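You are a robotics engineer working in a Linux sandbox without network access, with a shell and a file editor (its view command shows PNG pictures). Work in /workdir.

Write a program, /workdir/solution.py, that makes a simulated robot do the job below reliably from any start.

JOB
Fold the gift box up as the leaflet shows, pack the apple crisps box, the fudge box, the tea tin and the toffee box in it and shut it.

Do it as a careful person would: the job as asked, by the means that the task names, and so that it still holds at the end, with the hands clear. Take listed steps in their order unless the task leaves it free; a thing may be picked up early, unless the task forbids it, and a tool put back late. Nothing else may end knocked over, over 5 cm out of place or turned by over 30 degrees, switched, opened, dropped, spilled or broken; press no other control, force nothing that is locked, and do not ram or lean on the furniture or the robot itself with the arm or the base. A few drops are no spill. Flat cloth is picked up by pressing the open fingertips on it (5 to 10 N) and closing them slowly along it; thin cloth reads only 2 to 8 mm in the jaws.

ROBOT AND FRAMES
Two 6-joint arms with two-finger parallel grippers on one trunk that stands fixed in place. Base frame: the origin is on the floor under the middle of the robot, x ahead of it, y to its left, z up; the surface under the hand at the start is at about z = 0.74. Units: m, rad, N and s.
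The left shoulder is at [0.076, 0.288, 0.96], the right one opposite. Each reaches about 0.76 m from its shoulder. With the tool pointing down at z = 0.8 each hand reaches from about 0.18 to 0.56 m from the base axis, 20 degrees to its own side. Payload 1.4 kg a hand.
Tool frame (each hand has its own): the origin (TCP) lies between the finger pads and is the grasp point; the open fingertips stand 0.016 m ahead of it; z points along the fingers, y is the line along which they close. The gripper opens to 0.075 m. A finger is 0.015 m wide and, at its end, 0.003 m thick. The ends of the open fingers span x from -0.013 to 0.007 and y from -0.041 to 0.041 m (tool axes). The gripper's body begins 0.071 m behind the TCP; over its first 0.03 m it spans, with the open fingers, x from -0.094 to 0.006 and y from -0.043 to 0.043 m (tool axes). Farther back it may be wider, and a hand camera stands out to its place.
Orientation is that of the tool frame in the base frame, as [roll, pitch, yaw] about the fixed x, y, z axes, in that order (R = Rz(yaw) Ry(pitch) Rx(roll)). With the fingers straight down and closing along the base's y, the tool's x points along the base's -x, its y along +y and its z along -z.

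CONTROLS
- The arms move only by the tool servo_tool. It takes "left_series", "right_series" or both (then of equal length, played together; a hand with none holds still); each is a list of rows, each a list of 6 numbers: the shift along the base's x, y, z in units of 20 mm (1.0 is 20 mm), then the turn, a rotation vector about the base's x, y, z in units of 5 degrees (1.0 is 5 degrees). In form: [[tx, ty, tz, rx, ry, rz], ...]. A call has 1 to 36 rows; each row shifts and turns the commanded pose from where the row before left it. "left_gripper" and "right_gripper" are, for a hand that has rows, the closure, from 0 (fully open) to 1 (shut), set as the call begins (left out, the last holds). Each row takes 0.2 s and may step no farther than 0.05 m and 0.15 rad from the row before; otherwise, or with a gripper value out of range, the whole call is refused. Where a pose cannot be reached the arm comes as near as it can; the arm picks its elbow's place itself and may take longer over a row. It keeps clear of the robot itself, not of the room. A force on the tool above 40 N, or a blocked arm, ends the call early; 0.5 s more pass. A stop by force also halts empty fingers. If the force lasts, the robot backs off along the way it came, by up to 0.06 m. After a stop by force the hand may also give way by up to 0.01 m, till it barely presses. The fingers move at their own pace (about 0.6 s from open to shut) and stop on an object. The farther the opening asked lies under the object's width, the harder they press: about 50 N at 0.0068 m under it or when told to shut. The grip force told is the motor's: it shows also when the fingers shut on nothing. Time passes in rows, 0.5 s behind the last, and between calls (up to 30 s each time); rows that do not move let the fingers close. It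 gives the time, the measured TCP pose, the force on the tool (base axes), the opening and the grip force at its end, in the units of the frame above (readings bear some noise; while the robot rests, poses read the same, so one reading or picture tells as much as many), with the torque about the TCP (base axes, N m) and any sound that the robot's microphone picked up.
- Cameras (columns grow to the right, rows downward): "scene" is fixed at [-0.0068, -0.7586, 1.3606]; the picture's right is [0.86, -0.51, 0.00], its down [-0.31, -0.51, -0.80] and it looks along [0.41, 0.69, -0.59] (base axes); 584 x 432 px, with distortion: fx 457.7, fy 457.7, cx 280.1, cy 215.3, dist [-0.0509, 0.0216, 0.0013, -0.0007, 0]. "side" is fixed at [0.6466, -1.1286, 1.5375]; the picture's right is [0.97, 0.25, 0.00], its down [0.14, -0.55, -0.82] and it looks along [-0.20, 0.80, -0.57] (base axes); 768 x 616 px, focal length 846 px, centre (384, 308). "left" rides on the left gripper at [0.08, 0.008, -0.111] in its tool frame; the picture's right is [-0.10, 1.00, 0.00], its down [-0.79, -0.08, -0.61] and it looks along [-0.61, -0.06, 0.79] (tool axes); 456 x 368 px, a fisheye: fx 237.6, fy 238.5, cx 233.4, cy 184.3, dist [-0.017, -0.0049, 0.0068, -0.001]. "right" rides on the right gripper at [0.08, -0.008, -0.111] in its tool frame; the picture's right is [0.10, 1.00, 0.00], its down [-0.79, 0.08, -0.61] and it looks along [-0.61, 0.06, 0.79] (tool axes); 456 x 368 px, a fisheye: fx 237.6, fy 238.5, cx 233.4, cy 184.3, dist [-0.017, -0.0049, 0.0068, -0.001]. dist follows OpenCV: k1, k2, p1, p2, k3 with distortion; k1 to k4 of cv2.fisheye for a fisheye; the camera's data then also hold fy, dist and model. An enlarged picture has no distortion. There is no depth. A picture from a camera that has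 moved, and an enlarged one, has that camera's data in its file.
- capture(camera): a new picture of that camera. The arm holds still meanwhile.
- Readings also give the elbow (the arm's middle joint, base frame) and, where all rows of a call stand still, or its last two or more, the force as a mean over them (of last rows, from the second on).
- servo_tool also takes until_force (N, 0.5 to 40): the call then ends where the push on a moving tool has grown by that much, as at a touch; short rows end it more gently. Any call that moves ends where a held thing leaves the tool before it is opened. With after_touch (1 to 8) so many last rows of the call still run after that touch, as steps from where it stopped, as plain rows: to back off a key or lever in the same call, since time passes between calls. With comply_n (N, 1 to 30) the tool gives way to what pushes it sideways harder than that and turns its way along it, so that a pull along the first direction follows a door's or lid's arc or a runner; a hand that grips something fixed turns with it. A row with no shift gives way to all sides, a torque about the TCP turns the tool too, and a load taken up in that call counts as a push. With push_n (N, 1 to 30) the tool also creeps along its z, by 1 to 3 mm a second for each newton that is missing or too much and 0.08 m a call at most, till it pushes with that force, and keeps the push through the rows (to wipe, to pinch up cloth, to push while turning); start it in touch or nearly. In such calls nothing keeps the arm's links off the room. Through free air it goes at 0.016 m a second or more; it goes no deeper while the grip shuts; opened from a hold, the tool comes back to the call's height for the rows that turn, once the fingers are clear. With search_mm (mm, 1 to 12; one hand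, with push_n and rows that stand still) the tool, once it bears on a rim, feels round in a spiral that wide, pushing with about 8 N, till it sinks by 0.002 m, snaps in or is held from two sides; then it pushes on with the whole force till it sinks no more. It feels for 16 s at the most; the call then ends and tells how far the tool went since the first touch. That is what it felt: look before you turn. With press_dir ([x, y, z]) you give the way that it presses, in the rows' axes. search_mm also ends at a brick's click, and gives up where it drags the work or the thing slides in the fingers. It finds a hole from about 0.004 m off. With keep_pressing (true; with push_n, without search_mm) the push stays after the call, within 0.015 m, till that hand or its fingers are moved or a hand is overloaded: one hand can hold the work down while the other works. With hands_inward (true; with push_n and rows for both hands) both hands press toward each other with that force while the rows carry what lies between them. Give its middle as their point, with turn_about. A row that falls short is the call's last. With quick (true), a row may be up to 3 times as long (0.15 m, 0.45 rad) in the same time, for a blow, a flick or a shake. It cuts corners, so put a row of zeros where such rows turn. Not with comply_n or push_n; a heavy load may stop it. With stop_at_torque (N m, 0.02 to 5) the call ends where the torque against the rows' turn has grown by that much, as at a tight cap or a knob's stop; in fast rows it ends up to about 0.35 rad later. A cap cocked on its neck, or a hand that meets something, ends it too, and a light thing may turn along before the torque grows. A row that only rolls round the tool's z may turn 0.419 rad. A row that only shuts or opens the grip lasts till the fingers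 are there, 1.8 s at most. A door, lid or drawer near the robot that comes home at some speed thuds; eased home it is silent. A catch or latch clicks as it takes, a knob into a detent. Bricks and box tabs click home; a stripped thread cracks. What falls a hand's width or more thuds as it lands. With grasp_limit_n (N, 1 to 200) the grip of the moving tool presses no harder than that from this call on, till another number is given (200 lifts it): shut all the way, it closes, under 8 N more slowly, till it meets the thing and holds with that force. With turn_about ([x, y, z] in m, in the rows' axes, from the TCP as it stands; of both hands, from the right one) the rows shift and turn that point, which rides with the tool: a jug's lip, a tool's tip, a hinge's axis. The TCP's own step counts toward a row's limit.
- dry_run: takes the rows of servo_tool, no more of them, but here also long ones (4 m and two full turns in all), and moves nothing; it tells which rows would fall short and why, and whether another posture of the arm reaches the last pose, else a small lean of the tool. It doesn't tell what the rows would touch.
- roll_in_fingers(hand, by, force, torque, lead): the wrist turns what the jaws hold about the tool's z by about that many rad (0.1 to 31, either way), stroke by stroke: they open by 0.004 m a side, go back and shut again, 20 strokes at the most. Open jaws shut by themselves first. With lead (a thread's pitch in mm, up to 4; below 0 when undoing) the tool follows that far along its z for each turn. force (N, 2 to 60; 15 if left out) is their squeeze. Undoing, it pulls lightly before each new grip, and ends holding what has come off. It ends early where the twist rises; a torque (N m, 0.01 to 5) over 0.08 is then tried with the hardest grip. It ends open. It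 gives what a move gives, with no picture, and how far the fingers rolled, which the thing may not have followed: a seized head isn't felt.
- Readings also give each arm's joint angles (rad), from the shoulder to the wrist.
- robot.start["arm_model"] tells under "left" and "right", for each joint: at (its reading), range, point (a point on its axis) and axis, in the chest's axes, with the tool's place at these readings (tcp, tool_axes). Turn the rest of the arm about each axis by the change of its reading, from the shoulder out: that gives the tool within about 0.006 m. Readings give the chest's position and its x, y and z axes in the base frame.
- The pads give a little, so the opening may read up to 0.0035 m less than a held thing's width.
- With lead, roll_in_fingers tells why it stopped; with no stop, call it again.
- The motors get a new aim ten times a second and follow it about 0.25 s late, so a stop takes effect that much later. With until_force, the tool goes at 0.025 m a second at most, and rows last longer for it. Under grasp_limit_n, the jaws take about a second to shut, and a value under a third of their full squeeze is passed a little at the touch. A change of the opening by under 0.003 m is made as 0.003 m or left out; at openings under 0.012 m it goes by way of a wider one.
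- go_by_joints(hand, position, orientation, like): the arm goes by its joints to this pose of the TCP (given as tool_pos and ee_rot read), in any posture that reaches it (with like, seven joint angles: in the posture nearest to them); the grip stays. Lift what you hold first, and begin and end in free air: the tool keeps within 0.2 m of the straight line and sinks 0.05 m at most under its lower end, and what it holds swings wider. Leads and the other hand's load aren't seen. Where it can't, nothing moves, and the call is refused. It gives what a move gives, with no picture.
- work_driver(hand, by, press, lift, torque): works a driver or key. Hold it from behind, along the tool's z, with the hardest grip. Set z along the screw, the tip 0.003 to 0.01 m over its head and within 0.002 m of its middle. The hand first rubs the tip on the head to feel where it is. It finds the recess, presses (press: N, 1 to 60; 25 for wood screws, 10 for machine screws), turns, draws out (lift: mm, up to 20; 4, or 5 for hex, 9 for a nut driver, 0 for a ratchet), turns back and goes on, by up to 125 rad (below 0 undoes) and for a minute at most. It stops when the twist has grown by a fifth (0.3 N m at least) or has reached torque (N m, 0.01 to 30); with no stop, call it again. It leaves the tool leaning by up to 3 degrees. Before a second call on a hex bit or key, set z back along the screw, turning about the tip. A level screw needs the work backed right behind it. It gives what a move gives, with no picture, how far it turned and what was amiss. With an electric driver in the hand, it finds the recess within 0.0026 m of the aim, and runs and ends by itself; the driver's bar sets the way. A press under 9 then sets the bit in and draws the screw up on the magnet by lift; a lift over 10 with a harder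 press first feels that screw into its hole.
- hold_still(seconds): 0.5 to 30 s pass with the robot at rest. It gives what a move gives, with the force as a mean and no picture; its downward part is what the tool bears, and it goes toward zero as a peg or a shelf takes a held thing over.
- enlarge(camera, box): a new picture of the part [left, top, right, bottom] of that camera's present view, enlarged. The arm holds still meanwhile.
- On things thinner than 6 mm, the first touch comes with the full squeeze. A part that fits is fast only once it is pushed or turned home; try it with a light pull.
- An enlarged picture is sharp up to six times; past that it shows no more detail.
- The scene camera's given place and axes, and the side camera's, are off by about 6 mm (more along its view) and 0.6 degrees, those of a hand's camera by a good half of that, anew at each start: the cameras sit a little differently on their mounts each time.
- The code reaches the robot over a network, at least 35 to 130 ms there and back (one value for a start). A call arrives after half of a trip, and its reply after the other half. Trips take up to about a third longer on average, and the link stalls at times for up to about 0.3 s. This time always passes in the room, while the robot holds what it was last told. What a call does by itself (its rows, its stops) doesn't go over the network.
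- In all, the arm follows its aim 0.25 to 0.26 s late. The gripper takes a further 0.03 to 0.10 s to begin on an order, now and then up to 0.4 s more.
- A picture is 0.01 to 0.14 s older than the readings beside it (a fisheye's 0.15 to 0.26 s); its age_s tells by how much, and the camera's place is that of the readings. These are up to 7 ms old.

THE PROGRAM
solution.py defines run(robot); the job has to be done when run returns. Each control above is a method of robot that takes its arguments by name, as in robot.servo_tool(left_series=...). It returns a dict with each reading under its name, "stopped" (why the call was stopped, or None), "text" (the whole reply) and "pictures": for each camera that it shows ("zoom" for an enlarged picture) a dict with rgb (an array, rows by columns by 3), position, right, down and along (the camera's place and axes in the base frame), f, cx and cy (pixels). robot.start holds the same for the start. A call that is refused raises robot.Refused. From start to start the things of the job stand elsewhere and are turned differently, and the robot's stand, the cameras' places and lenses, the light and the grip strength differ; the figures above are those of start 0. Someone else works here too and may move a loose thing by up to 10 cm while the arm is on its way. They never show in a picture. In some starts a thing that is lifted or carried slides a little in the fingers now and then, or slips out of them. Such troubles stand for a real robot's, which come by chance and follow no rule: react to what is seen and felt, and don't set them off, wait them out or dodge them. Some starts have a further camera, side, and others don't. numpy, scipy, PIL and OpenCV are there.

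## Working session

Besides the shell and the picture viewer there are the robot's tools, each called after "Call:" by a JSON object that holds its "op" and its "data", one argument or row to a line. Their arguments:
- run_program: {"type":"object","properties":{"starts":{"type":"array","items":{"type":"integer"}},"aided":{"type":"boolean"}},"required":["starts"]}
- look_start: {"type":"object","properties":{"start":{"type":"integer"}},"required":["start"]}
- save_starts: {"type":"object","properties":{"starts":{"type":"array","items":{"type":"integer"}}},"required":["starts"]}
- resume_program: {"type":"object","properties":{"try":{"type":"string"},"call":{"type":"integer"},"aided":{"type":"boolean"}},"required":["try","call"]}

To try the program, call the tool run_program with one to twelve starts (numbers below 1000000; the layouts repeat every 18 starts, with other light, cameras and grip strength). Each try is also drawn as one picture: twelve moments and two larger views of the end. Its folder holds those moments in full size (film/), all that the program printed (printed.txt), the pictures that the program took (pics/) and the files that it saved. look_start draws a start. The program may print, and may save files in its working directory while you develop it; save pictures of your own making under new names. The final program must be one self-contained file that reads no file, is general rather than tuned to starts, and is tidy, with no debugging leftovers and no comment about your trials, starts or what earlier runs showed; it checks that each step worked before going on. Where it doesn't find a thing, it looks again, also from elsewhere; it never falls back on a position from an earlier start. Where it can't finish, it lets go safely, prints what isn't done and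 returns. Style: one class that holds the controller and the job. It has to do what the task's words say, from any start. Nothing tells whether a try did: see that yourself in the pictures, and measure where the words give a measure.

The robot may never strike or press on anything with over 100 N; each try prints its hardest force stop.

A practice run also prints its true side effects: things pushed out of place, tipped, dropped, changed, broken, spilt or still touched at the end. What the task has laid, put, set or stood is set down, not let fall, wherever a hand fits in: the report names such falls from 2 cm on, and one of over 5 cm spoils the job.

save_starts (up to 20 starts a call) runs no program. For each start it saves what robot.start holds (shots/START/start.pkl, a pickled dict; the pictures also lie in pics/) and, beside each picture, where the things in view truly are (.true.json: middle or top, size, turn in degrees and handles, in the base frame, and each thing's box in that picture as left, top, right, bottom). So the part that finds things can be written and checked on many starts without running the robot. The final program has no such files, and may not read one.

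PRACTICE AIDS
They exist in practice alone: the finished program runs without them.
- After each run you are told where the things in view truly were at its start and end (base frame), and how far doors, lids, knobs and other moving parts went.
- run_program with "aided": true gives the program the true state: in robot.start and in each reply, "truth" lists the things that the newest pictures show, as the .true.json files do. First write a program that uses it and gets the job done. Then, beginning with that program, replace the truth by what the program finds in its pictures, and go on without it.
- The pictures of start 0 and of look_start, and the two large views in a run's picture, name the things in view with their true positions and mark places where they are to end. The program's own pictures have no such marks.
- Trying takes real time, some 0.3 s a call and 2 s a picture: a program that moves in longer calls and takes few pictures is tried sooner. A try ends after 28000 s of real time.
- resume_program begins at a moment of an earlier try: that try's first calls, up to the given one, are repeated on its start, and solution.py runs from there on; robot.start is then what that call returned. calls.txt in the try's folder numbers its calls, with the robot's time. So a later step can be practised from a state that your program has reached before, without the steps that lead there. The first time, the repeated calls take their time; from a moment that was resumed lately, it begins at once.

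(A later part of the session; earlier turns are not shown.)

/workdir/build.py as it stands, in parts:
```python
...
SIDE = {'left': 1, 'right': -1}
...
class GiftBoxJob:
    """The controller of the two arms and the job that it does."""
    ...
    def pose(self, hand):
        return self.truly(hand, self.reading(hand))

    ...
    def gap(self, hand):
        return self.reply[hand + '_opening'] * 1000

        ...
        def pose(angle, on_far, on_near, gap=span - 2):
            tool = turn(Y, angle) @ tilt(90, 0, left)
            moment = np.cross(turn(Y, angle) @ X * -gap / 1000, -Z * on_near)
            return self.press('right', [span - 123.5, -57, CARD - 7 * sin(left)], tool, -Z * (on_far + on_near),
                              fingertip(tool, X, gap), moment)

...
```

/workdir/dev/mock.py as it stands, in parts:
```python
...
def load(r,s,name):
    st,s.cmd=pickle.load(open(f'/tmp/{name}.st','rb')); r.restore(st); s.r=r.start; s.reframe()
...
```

```bash
cd /workdir && for r in 074 075 076 077 078; do echo "--- $r"; sed -n '/^def run/,$p' runs/${r}_start0/solution.py | cut -c1-420; done; ls runs | tail -20; cat runs/078_start0/printed.txt | cut -c1-200 | head -90
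```

```text
--- 074
def run(robot,cal=CAL0):
    s=Job(robot,cal); s.resume(.384,-.049,8); s.sync('right'); s.side('right'); s.dump()
--- 075
def run(robot,cal=CAL0):
    s=Job(robot,cal); s.resume(.384,-.049,8); s.sync('right'); s.tuck_ear('right',a0=50); s.reframe(); s.side('right'); s.dump()
--- 076
def run(robot,cal=CAL0):
    s=Job(robot,cal); s.resume(.382,-.049,7); fold_back_ear(s,'right'); s.dump(); s.reframe(); s.side('right'); s.dump()
--- 077
def run(robot,cal=CAL0):
    s=Job(robot,cal); s.resume(.384,-.046,8); s.anchor={}; s.follow('left'); s.raise_in_grip('right'); s.dump(); s.funnel('right'); s.dump(); s.latch('right'); s.dump()
--- 078
def run(robot,cal=CAL0):
    s=Job(robot,cal); s.resume(.383,-.047,7); s.anchor={}; s.follow('left'); s.funnel('right'); s.dump(); s.latch('right'); s.dump()
073_start0
074_start0
075_start0
076_start0
077_start0
078_start0
079_start0
080_start0
081_start0
082_start0
083_start0
084_start0
085_start0
086_start0
087_start10
087_start16
087_start3
088_start10
089_start10
089_start16
sync0 r cmd [  -6.4 -207.1  114.9] is [  -3.3 -193.1  112.9] F [-0.3  1.2 -0.2]
sync1 r cmd [  -6.4 -207.1  114.9] is [  -6.9 -205.4  114.2] F [-1.4  1.8 -0.1]
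561.2 ready liw=97 low=90 lfe=90 lwt=83 lbe=90 rwt=47 rfe=88 fw=90 row=41 | box [0.383, -0.047, 0.742] 7.0 0
   op 0.0584 0.0 [ 0.383 -0.047  0.74 ]
563.8 45 liw=97 low=90 lfe=90 lwt=83 lbe=90 rwt=58 rfe=88 row=69 rbe=90 | box [0.383, -0.047, 0.742] 7.0 0
   op 0.0584 0.0 [ 0.383 -0.047  0.74 ]
565.1 60 liw=97 low=90 lfe=90 lwt=83 lbe=90 riw=3 rwt=62 rfe=89 row=74 rbe=90 | box [0.383, -0.047, 0.742] 7.0 0
   op 0.0504 0.0 [ 0.383 -0.047  0.74 ]
566.3 75 liw=97 low=90 lfe=90 lwt=83 lbe=90 riw=3 rwt=62 rfe=89 row=84 rbe=90 | box [0.383, -0.047, 0.742] 7.0 0
   op 0.0452 0.2 [ 0.383 -0.047  0.74 ]
567.6 90 liw=97 low=90 lfe=90 lwt=83 lbe=90 riw=3 rwt=66 rfe=90 row=90 rbe=90 | box [0.383, -0.046, 0.741] 7.0 0
   op 0.0424 0.9 [ 0.383 -0.047  0.74 ]
569.1 f110 liw=97 low=90 lfe=90 lwt=83 lbe=90 riw=10 rwt=98 rfe=90 row=88 rbe=90 | box [0.383, -0.046, 0.741] 7.0 0
   op 0.0424 1.1 [ 0.3829 -0.0467  0.74  ]
570.4 f130 liw=97 low=90 lfe=90 lwt=83 lbe=90 riw=22 rwt=98 rfe=90 row=88 rbe=90 | box [0.383, -0.046, 0.741] 7.0 0
   op 0.0396 0.5 [ 0.3829 -0.0467  0.74  ]
572.4 f150 liw=97 low=90 lfe=90 lwt=83 lbe=90 riw=49 rwt=98 rfe=90 fw=90 row=89 rbe=90 | box [0.383, -0.046, 0.741] 7.0 0
   op 0.0332 0.7 [ 0.3829 -0.0467  0.74  ]
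574.2 f162 liw=97 low=90 lfe=90 lwt=83 lbe=90 riw=62 rwt=97 rfe=90 fw=90 row=89 rbe=90 | box [0.383, -0.046, 0.741] 7.0 0
   op 0.0212 30.0 [ 0.3829 -0.0467  0.74  ]
577.8 shut liw=97 low=90 lfe=90 lwt=83 lbe=90 riw=109 rwt=69 rfe=90 row=90 rbe=90 | box [0.392, -0.042, 0.741] 11.0 0
   op 0.0104 14.8 [ 0.3829 -0.0466  0.74  ]
TEXT 579.5 ['heard: click, click']
palm r cmd [ -46.3 -103.8   59.6] is [-43.9 -99.8  71.1] F [-7.8 -0.9 14.6]
579.5 5 liw=97 low=90 lfe=90 lwt=83 lbe=90 riw=99 rwt=81 rfe=90 row=90 rbe=90 | box [0.392, -0.041, 0.741] 11.0 0
   op 0.0096 12.5 [ 0.3829 -0.0466  0.74  ]
582.8 open liw=97 low=90 lfe=90 lwt=83 lbe=90 riw=98 rwt=81 rfe=90 fw=90 row=90 rbe=90 | box [0.392, -0.042, 0.742] 11.0 0
   op 0.0296 0.2 [ 0.3829 -0.0466  0.74  ]
```

```bash
cd /workdir && cat runs/089_start16/printed.txt | cut -c1-190 | sed -n '/== clear_table/,$p' | head -130
```

```text
== clear_table  call 159  t=265
  [164] align r n 164 [245.1  51.8  21.4] moved [ 0.5 -0.6  0.2] sd [1.3 1.2 0.2] 
       true-est [-0.5  1.6 -0.2] 
  [168] ear up: rbe=48 | true-est [-0.5  1.6 -0.2] tilt 0 gaps 0.0 44.2
  [171] ear over: rbe=172 | true-est [-0.5  1.6 -0.2] tilt 0 gaps 0.0 43.7
  [175] ear free: rbe=85 | true-est [-0.5  1.6 -0.2] tilt 0 gaps 0.0 43.7
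  [178] align r n 200 [245.6  51.1  21.5] moved [ 0.5 -0.7  0. ] sd [1.2 1.3 0.2] 
       true-est [-0.9  2.2 -0.2] rbe=85
  [188] align r n 204 [230.3   2.3  -0. ] moved [ 0.7  2.3 -0. ] sd [1.3 1.2 0.2] 
       true-est [-1.5  2.   0.3] rbe=89
  [194] align l n 172 [ 2.298e+02  3.800e+00 -1.000e-01] moved [-0.6  1.5 -0.1] sd [1.3 1.2 0.2] 
       true-est [-0.9  0.5  0.4] rbe=73
  [198] ear up: lbe=53 rbe=73 | true-est [-0.9 -0.5  0.4] tilt 0 gaps 45.2 0.0
  [201] ear over: lbe=172 rbe=73 | true-est [-0.9 -0.5  0.4] tilt 0 gaps 45.0 0.0
  [205] ear free: lbe=93 | true-est [-0.9 -0.5  0.4] tilt 0 gaps 45.0 0.0
  [208] align l n 205 [ 2.294e+02  3.000e+00 -1.000e-01] moved [-0.4 -0.8 -0. ] sd [1.2 1.3 0.2] 
       true-est [-0.5  0.3  0.4] lbe=93 rbe=75
== back_ears  call 215  t=388
  [218] align l n 223 [2.282e+02 4.700e+00 1.000e-01] moved [-1.1  1.7  0.2] sd [1.3 1.3 0.2] 
       true-est [ 0.7 -1.4  0.2] lbe=90 rbe=75
  [224] stroke: lbe=90 bw=30 | true-est [-51.7   8.8  -0.7] tilt 0 gaps 2.0 0.0
  [227] align r n 17 [379.8 -14.6 -15.2] moved [-4.8 -4.6 -5.2] sd [2.6 1.7 0.6] back=71(1)
       true-est [-46.9  13.4   4.5] lbe=90 bw=30 rbe=75
  [231] align rsl n 215 [334.7  -1.7 -10.6] moved [-50.    8.3  -0.6] sd [0.9 0.9 0.2] back=61(1)
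       true-est [-1.7  0.5 -0.1] lbe=90 bw=30 rbe=75
  [231] align rsl n 65 [418.9 -35.1  12. ] moved [ 34.2 -25.1  22. ] sd [1.4 1.  0.3] back=55(0)
       true-est [-86.   33.9 -22.7] lbe=90 bw=30 rbe=75
  [240] stroke: rbe=90 bw=56 lbe=85 | true-est [-8.7  3.   1.3] tilt 0 gaps 30.0 2.0
  [243] align l n 96 [384.4  -6.8  -7.3] moved [-0.2  3.2  2.7] sd [1.4 1.3 0.3] back=68(1)
       true-est [-8.5 -0.2 -1.5] rbe=90 lbe=85 bw=56
  [247] align lsr n 423 [376.3  -8.2  -9.3] moved [-8.4  1.8  0.7] sd [0.8 0.9 0.1] back=74(0)
       true-est [-0.3  1.3  0.5] rbe=90 lbe=85 bw=56
  [247] align lsr n 423 [376.3  -8.2  -9.3] moved [-8.4  1.8  0.7] sd [0.8 0.9 0.1] back=74(0)
       true-est [-0.3  1.2  0.5] rbe=90 lbe=85 bw=56
  [256] stroke: lbe=90 rbe=90 bw=65 | true-est [-6.7  3.   0.3] tilt 0 gaps 2.0 30.0
  [259] align r n 156 [379.2  -8.5 -10.5] moved [-5.4  1.5 -0.5] sd [1.4 1.2 0.3] back=65(0)
       true-est [-1.3  1.6  0.8] lbe=90 rbe=90 bw=65
  [268] stroke: rbe=90 bw=79 lbe=90 | true-est [-6.7  3.   0.3] tilt 0 gaps 30.0 2.0
  [271] align l n 195 [379.1  -8.8  -9.6] moved [-5.5  1.2  0.4] sd [1.3 1.2 0.2] back=79(0)
       true-est [-1.2  1.9 -0.1] rbe=90 bw=79 lbe=90
  [280] stroke: lbe=90 bw=92 rbe=90 | true-est [-4.7  3.1  0.3] tilt 0 gaps 2.0 30.0
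  [287] align l n 199 [382.6  -7.1 -10.1] moved [-2.1  2.9 -0.1] sd [1.4 1.3 0.2] back=46(0)
       true-est [-2.6 -0.9  0.4] lbe=91 bw=45
== back_wall  call 288  t=494
  [291] align r n 151 [378.7  -8.8 -10.2] moved [-3.9 -1.7 -0.1] sd [1.3 1.2 0.2] 
       true-est [1.2 0.8 0.5] rbe=90 bw=45 lbe=91
  [297] pried: fw=3 rbe=90 bw=44 lbe=91 | true-est [-2.8  4.8 -0.5] tilt 0 gaps 30.0 0.0
  [302] align r n 119 [374.4  -4.6 -10.9] moved [-4.3  4.1 -0.7] sd [1.3 1.2 0.2] 
       true-est [ 2.5 -0.3  0.2] fw=3 rbe=90 bw=44 lbe=91
  [306] align rsl n 525 [375.9  -5.1 -10.9] moved [-2.9  3.6 -0.6] sd [0.9 0.9 0.1] 
       true-est [1.1 0.2 0.1] fw=3 rbe=90 bw=44 lbe=91
  [306] align rsl n 524 [375.9  -5.1 -10.9] moved [-2.9  3.7 -0.6] sd [0.9 0.9 0.1] 
       true-est [1.1 0.1 0.1] fw=3 rbe=90 bw=44 lbe=91
  [316] pinched: rbe=90 bw=43 lbe=91 | true-est [-2.9  1.2  0.1] tilt 0 gaps 30.0 0.0
  [320] align r n 119 [371.5  -5.7 -11.3] moved [-4.3 -0.5 -0.4] sd [1.3 1.2 0.2] 
       true-est [1.4 1.7 0.6] fw=3 rbe=90 bw=43 lbe=91
  [324] align rsl n 503 [372.6  -5.  -11.2] moved [-3.3  0.2 -0.4] sd [0.9 0.9 0.1] 
       true-est [0.3 1.  0.5] fw=3 rbe=90 bw=43 lbe=91
  [324] align rsl n 503 [372.5  -5.  -11.2] moved [-3.3  0.2 -0.4] sd [0.9 0.9 0.1] 
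       true-est [0.4 1.  0.5] fw=3 rbe=90 bw=43 lbe=91
  [329] pried: fw=43 rbe=90 bw=43 lbe=91 | true-est [0.3 1.  0.5] tilt 0 gaps 30.0 58.7
  [334] align r n 134 [370.5  -4.  -11.5] moved [-2.   1.  -0.2] sd [1.2 1.2 0.2] 
       true-est [ 2.4 -0.   0.8] fw=17 rbe=90 bw=43 lbe=91
  [338] align rsl n 509 [372.   -4.1 -11.4] moved [-0.6  0.8 -0.1] sd [0.9 0.9 0.1] 
       true-est [0.9 0.2 0.6] fw=17 rbe=90 bw=43 lbe=91
  [338] align rsl n 512 [372.   -4.  -11.3] moved [-0.6  0.9 -0.1] sd [0.9 0.9 0.1] 
       true-est [0.9 0.1 0.6] fw=17 rbe=90 bw=43 lbe=91
  [348] pinched: fw=8 row=2 rbe=90 bw=42 lbe=91 | true-est [-5.1  1.   0.6] tilt 8 gaps 30.0 0.0
  [352] align r n 131 [365.7  -4.6 -11.2] moved [-6.2 -0.5  0.1] sd [1.3 1.3 0.2] 
       true-est [2.2 1.5 0.5] fw=13 rbe=90 bw=42 lbe=91
  [356] align rsl n 536 [367.2  -3.8 -11.2] moved [-4.8  0.2  0.1] sd [0.9 0.9 0.1] 
       true-est [0.8 0.8 0.5] fw=13 rbe=90 bw=42 lbe=91
  [356] align rsl n 533 [367.2  -3.8 -11.2] moved [-4.8  0.2  0.1] sd [0.9 0.9 0.1] 
       true-est [0.8 0.8 0.5] fw=13 rbe=90 bw=42 lbe=91
  [362] pried: fw=51 rbe=90 bw=42 lbe=91 | true-est [0.8 0.8 0.5] tilt 0 gaps 30.0 58.5
  [367] align r n 140 [365.8  -3.3 -11.1] moved [-1.3  0.5  0.1] sd [1.2 1.2 0.2] 
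       true-est [2.1 0.3 0.4] fw=22 rbe=90 bw=42 lbe=91
  [371] align rsl n 521 [366.5  -2.3 -11.2] moved [-0.6  1.5  0. ] sd [0.9 0.9 0.1] 
       true-est [ 1.4 -0.7  0.5] fw=22 rbe=90 bw=42 lbe=91
  [371] align rsl n 521 [366.6  -2.3 -11.2] moved [-0.6  1.6  0. ] sd [0.9 0.9 0.1] 
       true-est [ 1.3 -0.7  0.5] fw=22 rbe=90 bw=42 lbe=91
  [381] pinched: fw=11 rbe=90 bw=41 lbe=91 | true-est [23.4 -3.6  0.5] tilt 11 gaps 30.0 0.0
  [385] align r n 124 [389.8  -7.3 -10.5] moved [23.3 -5.   0.7] sd [1.2 1.3 0.2] 
       true-est [ 1.1  1.4 -0.2] fw=16 rbe=90 bw=39 lbe=91
  [389] align rsl n 538 [391.2  -7.1 -10.5] moved [24.7 -4.7  0.7] sd [0.9 0.9 0.1] 
       true-est [-0.3  1.2 -0.2] fw=16 rbe=90 bw=39 lbe=91
  [389] align rsl n 538 [391.5  -7.1 -10.5] moved [25.  -4.8  0.7] sd [0.9 0.9 0.1] 
       true-est [-0.6  1.2 -0.2] fw=16 rbe=90 bw=39 lbe=91
  [395] pried: fw=63 rbe=90 bw=39 lbe=91 | true-est [-2.3  1.2 -0.2] tilt 0 gaps 30.0 55.5
  [400] align r n 107 [390.2  -6.7 -10.6] moved [-1.   0.4 -0.1] sd [1.3 1.2 0.2] 
       true-est [-1.3  0.8 -0.1] fw=29 rbe=90 bw=39 lbe=91
  [404] align rsl n 503 [390.8  -6.5 -10.6] moved [-0.4  0.6 -0.1] sd [0.9 0.9 0.1] 
       true-est [-1.9  0.6 -0.1] fw=29 rbe=90 bw=39 lbe=91
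  [404] align rsl n 503 [390.8  -6.5 -10.6] moved [-0.4  0.6 -0.1] sd [0.9 0.9 0.1] 
       true-est [-1.9  0.6 -0.1] fw=29 rbe=90 bw=39 lbe=91
  !! call 409 servo_tool stopped in row 2 (right hand): the held thing left the tool; the commanded pose is now the measured one []
  !! call 412 servo_tool stopped in row 2 (right hand): the held thing left the tool; the commanded pose is now the measured one []
  !! call 414 servo_tool stopped in row 2 (right hand): the held thing left the tool; the commanded pose is now the measured one []
  [417] pinched: fw=88 rbe=90 bw=40 lbe=91 | true-est [ 0.1  5.6 -0.1] tilt 0 gaps 30.0 2.2
  [422] overfolded: rfe=-78 fw=161 bw=40 rbe=90 lbe=91 lfe=-78 | true-est [ 0.7  5.5 -0.1] tilt 0 gaps 0.0 27.8
  [425] front wall: bw=40 fw=87 lbe=91 rbe=90 lfe=-39 rfe=-39 | true-est [ 0.7  5.5 -0.1] tilt 0 gaps 0.0 28.0
== front_wall  call 427  t=714
  [430] align r n 255 [390.9  -1.9 -11.3] moved [ 0.8  4.5 -0.7] sd [1.2 1.2 0.2] 
       true-est [-0.   1.   0.6] rfe=-39 rbe=90 fw=87 bw=40 lbe=91
  [434] align l n 106 [ 3.899e+02 -1.000e-01 -1.120e+01] moved [-1.   1.8  0.1] sd [1.4 1.5 0.3] front=84(1) front ear+1=-41(1)
       true-est [ 1.  -3.8  0.4] rbe=120 bw=34 fw=87 lfe=-39 rfe=-39 lbe=91
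  [438] align lsr n 345 [390.2  -8.7 -11.1] moved [-0.7 -6.7  0.2] sd [0.8 0.9 0.1] front=93(0) front ear+1=-41(1)
       true-est [0.7 4.8 0.4] rbe=120 bw=34 fw=87 lfe=-39 rfe=-39 lbe=91
  [438] align lsr n 345 [390.2  -8.8 -11.1] moved [-0.8 -6.9  0.2] sd [0.8 0.9 0.1] front=93(0) front ear+1=-41(1)
       true-est [0.8 4.9 0.4] rbe=120 bw=34 fw=87 lfe=-39 rfe=-39 lbe=91
  [443] tucked: lfe=172 fw=89 rbe=127 bw=34 rfe=-39 lbe=91 | true-est [ 1.8 -4.2 -0.6] tilt 0 gaps 4.3 0.0
  [448] ear free: rfe=-39 rbe=95 lfe=91 | true-est [ 1.8 -4.2 -0.6] tilt 0 gaps 34.3 0.0
  [451] align l n 227 [392.3 -13.7 -12.2] moved [ 2.1 -5.  -1.1] sd [1.3 1.2 0.2] 
       true-est [-0.3  0.8  0.5] lfe=91 lbe=91 fw=82 bw=34 rbe=95
  [455] align r n 96 [392.2 -14.5 -13.5] moved [-0.  -0.8 -1.2] sd [1.4 1.5 0.3] front=84(1) front ear-1=-39(1)
       true-est [0.7 2.7 1.7] lfe=91 lbe=116 bw=28 fw=82 rfe=-39 rbe=95 lid=6
  [459] align rsl n 377 [392.4 -12.  -12.8] moved [ 0.1  1.7 -0.6] sd [0.8 0.9 0.1] front=83(0) front ear-1=-40(1)
       true-est [0.6 0.1 1.1] lfe=91 lbe=116 bw=28 fw=82 rfe=-39 rbe=95 lid=5
  [459] align rsl n 379 [392.4 -12.  -12.8] moved [ 0.1  1.7 -0.6] sd [0.8 0.9 0.1] front=83(0) front ear-1=-40(1)
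       true-est [0.5 0.1 1.1] lfe=91 lbe=116 bw=28 fw=82 rfe=-39 rbe=95 lid=5
  [464] tucked: rfe=172 lfe=91 lbe=118 fw=90 bw=28 | true-est [0.5 2.1 0.1] tilt 0 gaps 0.0 4.5
  [469] ear free: rfe=91 rbe=95 lfe=91 | true-est [0.5 2.1 0.1] tilt 0 gaps 0.0 34.5
== front_ears  call 469  t=801
```

```bash
cd /workdir && ls runs/089_start16 runs/089_start16/pics | head -150 | tr '\n' ' '; cat dev/mont.py; cat dev/rd.py | head -30
```

```text
runs/089_start16: calls.txt film film.png fit_164_right.png fit_178_right.png fit_188_right.png fit_194_left.png fit_208_left.png fit_218_left.png fit_227_right.png fit_231_left.png fit_231_right.png fit_231_scene.png fit_243_left.png fit_247_left.png fit_247_right.png fit_247_scene.png fit_259_right.png fit_271_left.png fit_287_left.png fit_291_right.png fit_302_right.png fit_306_left.png fit_306_right.png fit_306_scene.png fit_320_right.png fit_324_left.png fit_324_right.png fit_324_scene.png fit_334_right.png fit_338_left.png fit_338_right.png fit_338_scene.png fit_352_right.png fit_356_left.png fit_356_right.png fit_356_scene.png fit_367_right.png fit_371_left.png fit_371_right.png fit_371_scene.png fit_385_right.png fit_389_left.png fit_389_right.png fit_389_scene.png fit_400_right.png fit_404_left.png fit_404_right.png fit_404_scene.png fit_430_right.png fit_434_left.png fit_438_left.png fit_438_right.png fit_438_scene.png fit_451_left.png fit_455_right.png fit_459_left.png fit_459_right.png fit_459_scene.png log.pkl pics printed.txt solution.py state_159.pkl state_215.pkl state_288.pkl state_427.pkl state_469.pkl state_81.pkl views_164.pkl views_178.pkl views_188.pkl views_194.pkl views_208.pkl views_218.pkl views_227.pkl views_231.pkl views_243.pkl views_247.pkl views_259.pkl views_271.pkl views_287.pkl views_291.pkl views_302.pkl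 views_306.pkl views_320.pkl views_324.pkl views_334.pkl views_338.pkl views_352.pkl views_356.pkl views_367.pkl views_371.pkl views_385.pkl views_389.pkl views_400.pkl views_404.pkl views_430.pkl views_434.pkl views_438.pkl views_451.pkl views_455.pkl views_459.pkl  runs/089_start16/pics: 000_left.json 000_left.png 000_right.json 000_right.png 000_scene.json 000_scene.png 000_side.json 000_side.png 009_left.json 009_left.png 012_left.json 012_left.png 016_left.json 016_left.png 020_left.json 020_left.png 023_left.json 023_left.png 027_left.json 027_left.png 031_left.json 031_left.png 035_left.json 035_left.png 038_left.json 038_left.png 042_left.json 042_left.png 046_left.json 046_left.png 049_left.json 049_left.png 055_right.json 055_right.png 058_right.json 058_right.png 062_right.json 062_right.png 066_right.json 066_right.png 069_right.json 069_right.png 073_right.json 073_right.png from PIL import Image
import sys
def mont(files,out,cols=3,scale=1.0,crop=None):
    ims=[Image.open(f).convert('RGB') for f in files]
    if crop: ims=[i.crop(crop) for i in ims]
    w=max(i.width for i in ims);h=max(i.height for i in ims)
    w2,h2=int(w*scale),int(h*scale)
    rows=(len(ims)+cols-1)//cols
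    M=Image.new('RGB',(w2*cols,h2*rows))
    for k,i in enumerate(ims):
        M.paste(i.resize((int(i.width*scale),int(i.height*scale)),Image.LANCZOS),((k%cols)*w2,(k//cols)*h2))
    M.save(out)
if __name__=='__main__':
    mont(sys.argv[4:],sys.argv[1],int(sys.argv[2]),float(sys.argv[3]))
import sys,pickle; sys.path.insert(0,'/workdir/dev')
from lib import *
# usage: rd.py run hand t0 t1 x y yaw aty
L=pickle.load(open(f'/workdir/runs/{sys.argv[1]}/log.pkl','rb')); h=sys.argv[2]; t0,t1,x,y,yaw,ay=map(float,sys.argv[3:9])
A=Arm(h); A.x=np.array(CAL0[h]); Q=rot(UP,rad(yaw)); o=np.array([x,y,.74]); at=np.array([0,ay,16])/1000
for l in L:
    r=l['r']
    if t0<=r['clock']<=t1:
        p,R=A.true(np.array(r[h+'_tool_pos']),Rot.from_euler('xyz',r[h+'_ee_rot']).as_matrix()); c,Rc=A.true(*l['cmd'][h])
        print(r['clock'],'cmd',np.round(Q.T@(c+Rc@at-o)*1000,1),'is',np.round(Q.T@(p+R@at-o)*1000,1),'z',np.round(Q.T@R[:,2],2),'F',np.round(Q.T@r[h+'_wrist_force'],1),r[h+'_opening'])
```

```bash
cd /workdir && P=runs/089_start16/pics; ls $P | grep zoom.png | tr '\n' ' '; python3 dev/mont.py /tmp/m.png 3 0.62 $P/224_zoom.png $P/240_zoom.png $P/280_zoom.png $P/417_zoom.png $P/443_zoom.png $P/469_zoom.png
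```

```text
100_zoom.png 201_zoom.png 205_zoom.png 209_zoom.png 234_zoom.png 238_zoom.png 242_zoom.png 263_zoom.png 279_zoom.png 295_zoom.png 308_zoom.png 320_zoom.png 339_zoom.png 358_zoom.png 371_zoom.png 390_zoom.png 404_zoom.png 423_zoom.png 437_zoom.png 459_zoom.png 465_zoom.png 468_zoom.png 487_zoom.png 492_zoom.png 509_zoom.png 514_zoom.png Traceback (most recent call last):
  File "/workdir/dev/mont.py", line 14, in <module>
    mont(sys.argv[4:],sys.argv[1],int(sys.argv[2]),float(sys.argv[3]))
    ~~~~^^^^^^^^^^^^^^^^^^^^^^^^^^^^^^^^^^^^^^^^^^^^^^^^^^^^^^^^^^^^^^
  File "/workdir/dev/mont.py", line 4, in mont
    ims=[Image.open(f).convert('RGB') for f in files]
         ~~~~~~~~~~^^^
    fp = builtins.open(filename, "rb")
FileNotFoundError: [Errno 2] No such file or directory: 'runs/089_start16/pics/224_zoom.png'
```

View /tmp/m.png

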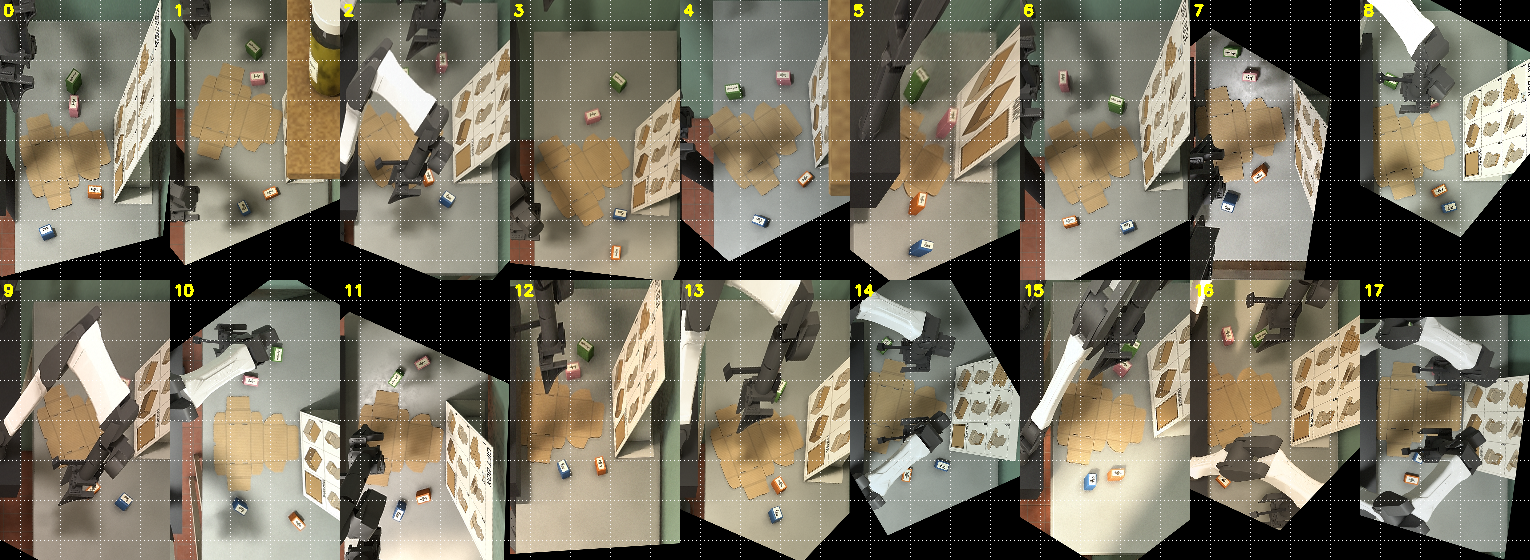

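```bash
cd /workdir && P=runs/089_start16/pics; python3 dev/mont.py /tmp/m.png 3 0.85 $P/263_zoom.png $P/279_zoom.png $P/320_zoom.png $P/459_zoom.png $P/487_zoom.png $P/514_zoom.png
```

```text
(no output)
```

View /tmp/m.png

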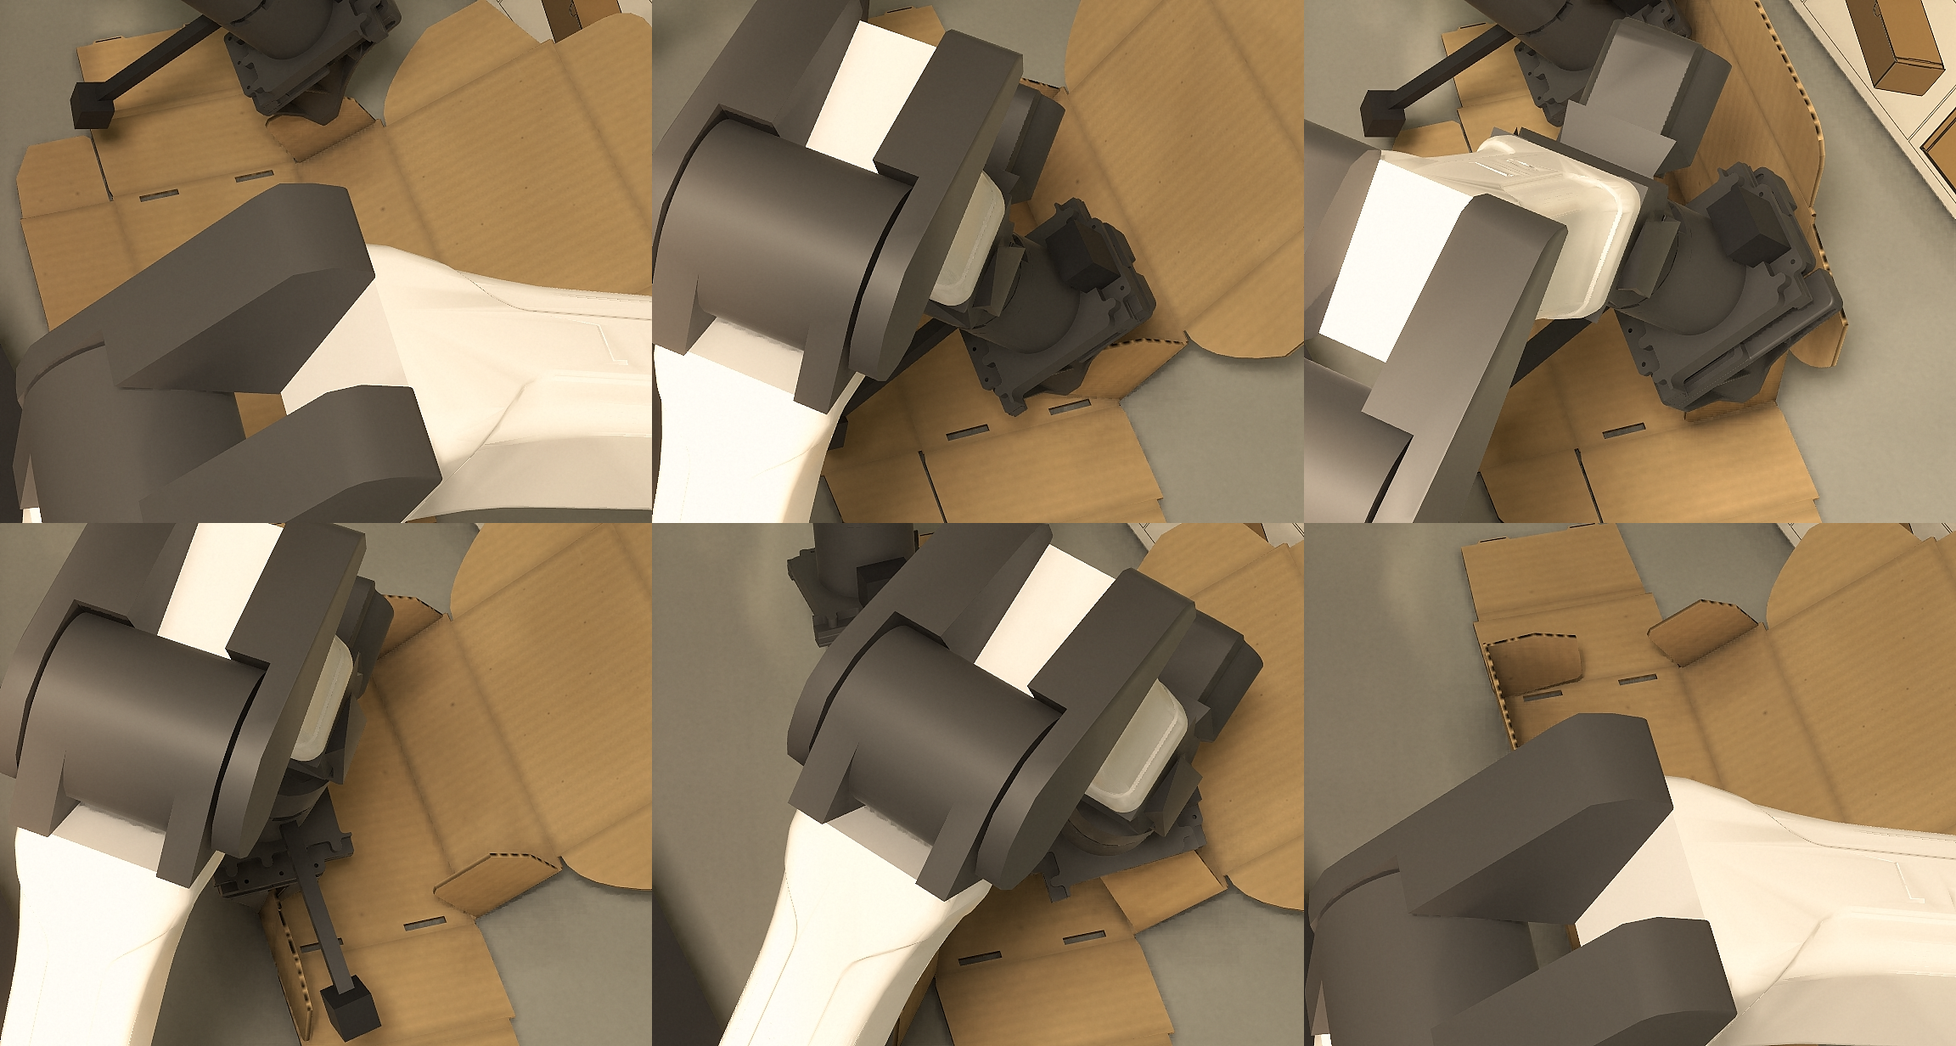

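```bash
cd /workdir && cat > dev/rd2.py <<'E'
"""rd2.py run state_call c0 c1 [hand]: measured true poses in the (true) box frame"""
import sys,pickle; sys.path[:0]=['/workdir']
import numpy as np
from build import *
run,st,c0,c1=sys.argv[1],sys.argv[2],int(sys.argv[3]),int(sys.argv[4]); hands=sys.argv[5:] or SIDE
S=pickle.load(open(f'runs/{run}/state_{st}.pkl','rb')); j=GiftBoxJob.__new__(GiftBoxJob); j.__dict__.update(S)
def ang(R):
    z=-R[:,2]; return np.degrees(np.arctan2(z[0],np.hypot(z[1],z[2]))),np.degrees(np.arctan2(z[1],z[2]))
for e in pickle.load(open(f'runs/{run}/log.pkl','rb')):
    n,name,r=e[:3]
    if c0<=n<=c1 and 'left_tool_pos' in r:
        j.reply=r
        for h in hands:
            p,R=j.pose(h); print(n,name[:5],h[0],'world',p.round(),'back/left %.0f %.0f'%ang(R),'F',np.round(r[h+'_wrist_force']),'M',np.round(r[h+'_torque'],2),'gap %.1f'%j.gap(h),'q',np.round(r[h+'_joint angles'],2)[[0,1,3,4,5,6]] if 0 else '')
E
python3 dev/rd2.py 089_start16 215 219 223 left; python3 dev/rd2.py 089_start16 215 232 239 right; python3 dev/rd2.py 089_start16 215 248 255 left;  python3 dev/rd2.py 089_start16 215 260 267 right; python3 dev/rd2.py 089_start16 215 272 283 left; python3 - <<'E'
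import pickle
for n,name,r in pickle.load(open('/workdir/runs/089_start16/log.pkl','rb')):
    if n in(223,): print(n,r['text'][:900])
E
```

```text
219 servo l world [338. 106.  68.] back/left 24 -0 F [-3.  1.  0.] M [-0.04 -0.01 -0.02] gap 39.8 q 
220 servo l world [325. 105.  39.] back/left 24 -0 F [ 0. -0.  1.] M [ 0.02 -0.01 -0.02] gap 39.8 q 
221 servo l world [323. 105.  37.] back/left 24 -0 F [ 2. -1.  1.] M [ 0.06  0.05 -0.06] gap 39.8 q 
222 servo l world [323. 105.  36.] back/left 24 0 F [-0. -0.  0.] M [ 0.    0.   -0.03] gap 2.0 q 
223 servo l world [433.  82.  47.] back/left -41 9 F [-2.  0.  9.] M [ 0.13  0.6  -0.03] gap 2.0 q 
232 servo r world [ 353. -107.   83.] back/left -15 3 F [-0.  0.  0.] M [ 0.    0.03 -0.01] gap 40.0 q 
233 servo r world [ 362. -108.   49.] back/left -16 3 F [-1.  0.  1.] M [-0.02  0.01 -0.01] gap 40.0 q 
234 servo r world [ 363. -109.   48.] back/left -16 3 F [-1. -1.  1.] M [ 0.01 -0.01  0.02] gap 40.0 q 
235 servo r world [ 362. -110.   47.] back/left -16 3 F [-0. -1.  1.] M [ 0.08 -0.03 -0.09] gap 2.0 q 
236 servo r world [ 359. -110.   47.] back/left -16 3 F [-1.  1.  2.] M [-0.2  -0.3   0.36] gap 2.0 q 
237 servo r world [ 360. -111.   47.] back/left -15 3 F [1. 1. 1.] M [-0.06  0.13  0.06] gap 2.0 q 
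238 servo r world [ 360. -112.   47.] back/left -15 3 F [-0. -0.  2.] M [-0.06  0.07  0.12] gap 2.0 q 
239 servo r world [ 388. -113.   35.] back/left -42 9 F [-1. -1.  7.] M [-0.05  0.11  0.05] gap 2.0 q 
248 servo l world [408.  87.  75.] back/left -34 6 F [-2.  0.  1.] M [-0.01  0.03  0.01] gap 39.8 q 
249 servo l world [428.  84.  46.] back/left -34 6 F [-1. -0.  1.] M [0.04 0.04 0.04] gap 39.8 q 
250 servo l world [428.  85.  43.] back/left -34 6 F [-0.  0.  2.] M [0.01 0.01 0.02] gap 39.8 q 
251 servo l world [429.  85.  43.] back/left -34 6 F [-1.  2.  1.] M [-0.04  0.03 -0.02] gap 2.0 q 
252 servo l world [429.  85.  43.] back/left -34 6 F [-0.  1. -0.] M [ 0.04 -0.02  0.02] gap 2.0 q 
253 servo l world [429.  85.  43.] back/left -34 6 F [-2.  1.  1.] M [0.06 0.06 0.02] gap 2.0 q 
254 servo l world [429.  85.  43.] back/left -34 6 F [-0.  0.  2.] M [ 0.04  0.06 -0.02] gap 2.0 q 
255 servo l world [425.  85.  38.] back/left -42 9 F [-1. -0.  7.] M [0.04 0.15 0.01] gap 2.0 q 
260 servo r world [ 385. -112.   78.] back/left -29 6 F [-1. -0. -1.] M [-0.04  0.05 -0.01] gap 39.5 q 
261 servo r world [ 402. -115.   47.] back/left -29 6 F [-1.  1.  0.] M [-0.01  0.01 -0.02] gap 39.5 q 
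262 servo r world [ 404. -115.   46.] back/left -29 6 F [-2.  0. -0.] M [-0.01 -0.01 -0.02] gap 39.5 q 
263 servo r world [ 405. -116.   47.] back/left -29 6 F [-1. -0.  1.] M [ 0.   -0.07 -0.01] gap 2.0 q 
264 servo r world [ 405. -116.   47.] back/left -29 6 F [-3. -1. -0.] M [-0.05 -0.17 -0.01] gap 2.0 q 
265 servo r world [ 405. -116.   47.] back/left -29 6 F [-2. -1.  0.] M [-0.03  0.1   0.01] gap 2.0 q 
266 servo r world [ 405. -116.   47.] back/left -29 6 F [-1. -1.  0.] M [-0.06  0.1   0.05] gap 2.0 q 
267 servo r world [ 396. -114.   41.] back/left -42 9 F [-3. -0.  7.] M [-0.02  0.08  0.  ] gap 2.0 q 
272 servo l world [414.  86.  77.] back/left -25 5 F [-1.  0.  1.] M [ 0.06 -0.02  0.03] gap 39.5 q 
273 servo l world [427.  84.  44.] back/left -25 5 F [-2.  0. -1.] M [0.   0.01 0.03] gap 39.5 q 
274 servo l world [429.  84.  42.] back/left -25 5 F [-1.  1.  1.] M [ 0.   -0.02  0.02] gap 39.5 q 
275 servo l world [430.  85.  42.] back/left -25 4 F [-1.  1.  1.] M [-0.07 -0.05  0.03] gap 2.0 q 
276 servo l world [432.  85.  42.] back/left -26 4 F [-1. -0.  1.] M [ 0.03 -0.09  0.01] gap 2.0 q 
277 servo l world [431.  84.  42.] back/left -25 5 F [-2.  0.  1.] M [0.04 0.07 0.  ] gap 2.0 q 
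278 servo l world [431.  84.  42.] back/left -25 5 F [-1.  1.  0.] M [0.04 0.05 0.01] gap 2.0 q 
279 servo l world [422.  85.  34.] back/left -38 8 F [1. 1. 5.] M [ 0.02  0.41 -0.04] gap 2.0 q 
281 servo l world [422.  85.  34.] back/left -38 8 F [ 2. -0.  4.] M [0.08 0.35 0.02] gap 2.0 q 
282 servo l world [445.  82.  49.] back/left -7 1 F [-1.  1.  3.] M [-0.04 -0.02  0.06] gap 2.0 q 
283 servo l world [446.  81.  50.] back/left -6 1 F [-0.  1.  1.] M [0.   0.11 0.06] gap 2.0 q 
223 clock: 404.0
left_tool_pos: [0.4218, 0.0743, 0.8037]
left_ee_rot: [-3.134, 0.743, 2.919]
left_wrist_force: [-2.2, 0.5, 9.1]
left_mean force: [-2.73, 1.18, 9.75]
left_torque: [0.13, 0.6, -0.03]
left_opening: 0.002
left_grip_force: 55.1
left_joint angles: [0.628, 0.443, 0.0, 2.199, -0.204, 1.834, 0.305]
left_elbow: [0.1681, 0.2219, 1.1981]
right_tool_pos: [0.3136, -0.3713, 0.9438]
right_ee_rot: [3.117, 0.009, 3.032]
right_wrist_force: [-0.8, 0.0, 0.4]
right_mean force: [-0.68, 0.25, 0.07]
right_torque: [0.04, -0.03, 0.0]
right_opening: 0.0
right_grip_force: 41.3
right_joint angles: [-0.265, 0.138, 0.0, 1.82, 1.18, 1.545, -0.155]
right_elbow: [0.1141, -0.315, 1.2209]
left joints allow a turn about the tool's z of: [2.443, -1.745]
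chest position: [-0.0002, -0.0001, 0.96]
chest axes: [[1.0, 0.0, 0.0002], [0.0, 1.0, 0.0], [-0.0002, 0.0, 1.0]]
```

```bash
cd /workdir && stat -c '%y %n' runs/08[6-9]_start*/solution.py runs/08[6-9]_start*/printed.txt runs/089_start16/state_*.pkl build.py src/*.py | cut -c12-19,36-; nproc; tail -3 runs/089_start16/calls.txt | cut -c1-200
```

```text
04:12:42 runs/086_start0/solution.py
05:13:25 runs/087_start10/solution.py
05:13:26 runs/087_start16/solution.py
05:13:26 runs/087_start3/solution.py
05:14:21 runs/088_start10/solution.py
05:28:18 runs/089_start10/solution.py
05:28:18 runs/089_start16/solution.py
04:15:48 runs/086_start0/printed.txt
05:13:41 runs/087_start10/printed.txt
05:13:41 runs/087_start16/printed.txt
05:13:40 runs/087_start3/printed.txt
05:19:42 runs/088_start10/printed.txt
05:35:27 runs/089_start10/printed.txt
05:53:04 runs/089_start16/printed.txt
05:34:34 runs/089_start16/state_159.pkl
05:38:22 runs/089_start16/state_215.pkl
05:43:11 runs/089_start16/state_288.pkl
05:49:50 runs/089_start16/state_427.pkl
05:53:04 runs/089_start16/state_469.pkl
05:31:15 runs/089_start16/state_81.pkl
05:27:44 build.py
05:14:03 src/dev_base.py
05:12:17 src/dev_more.py
05:11:44 src/p0_head.py
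04:21:22 src/p1_arm.py
05:14:03 src/p2_vision.py
05:14:03 src/p3_survey.py
05:20:22 src/p4_items.py
05:27:44 src/p5_walls.py
2
467 796.9 s servo_tool
468 800.6 s servo_tool
469 800.8 s enlarge
```

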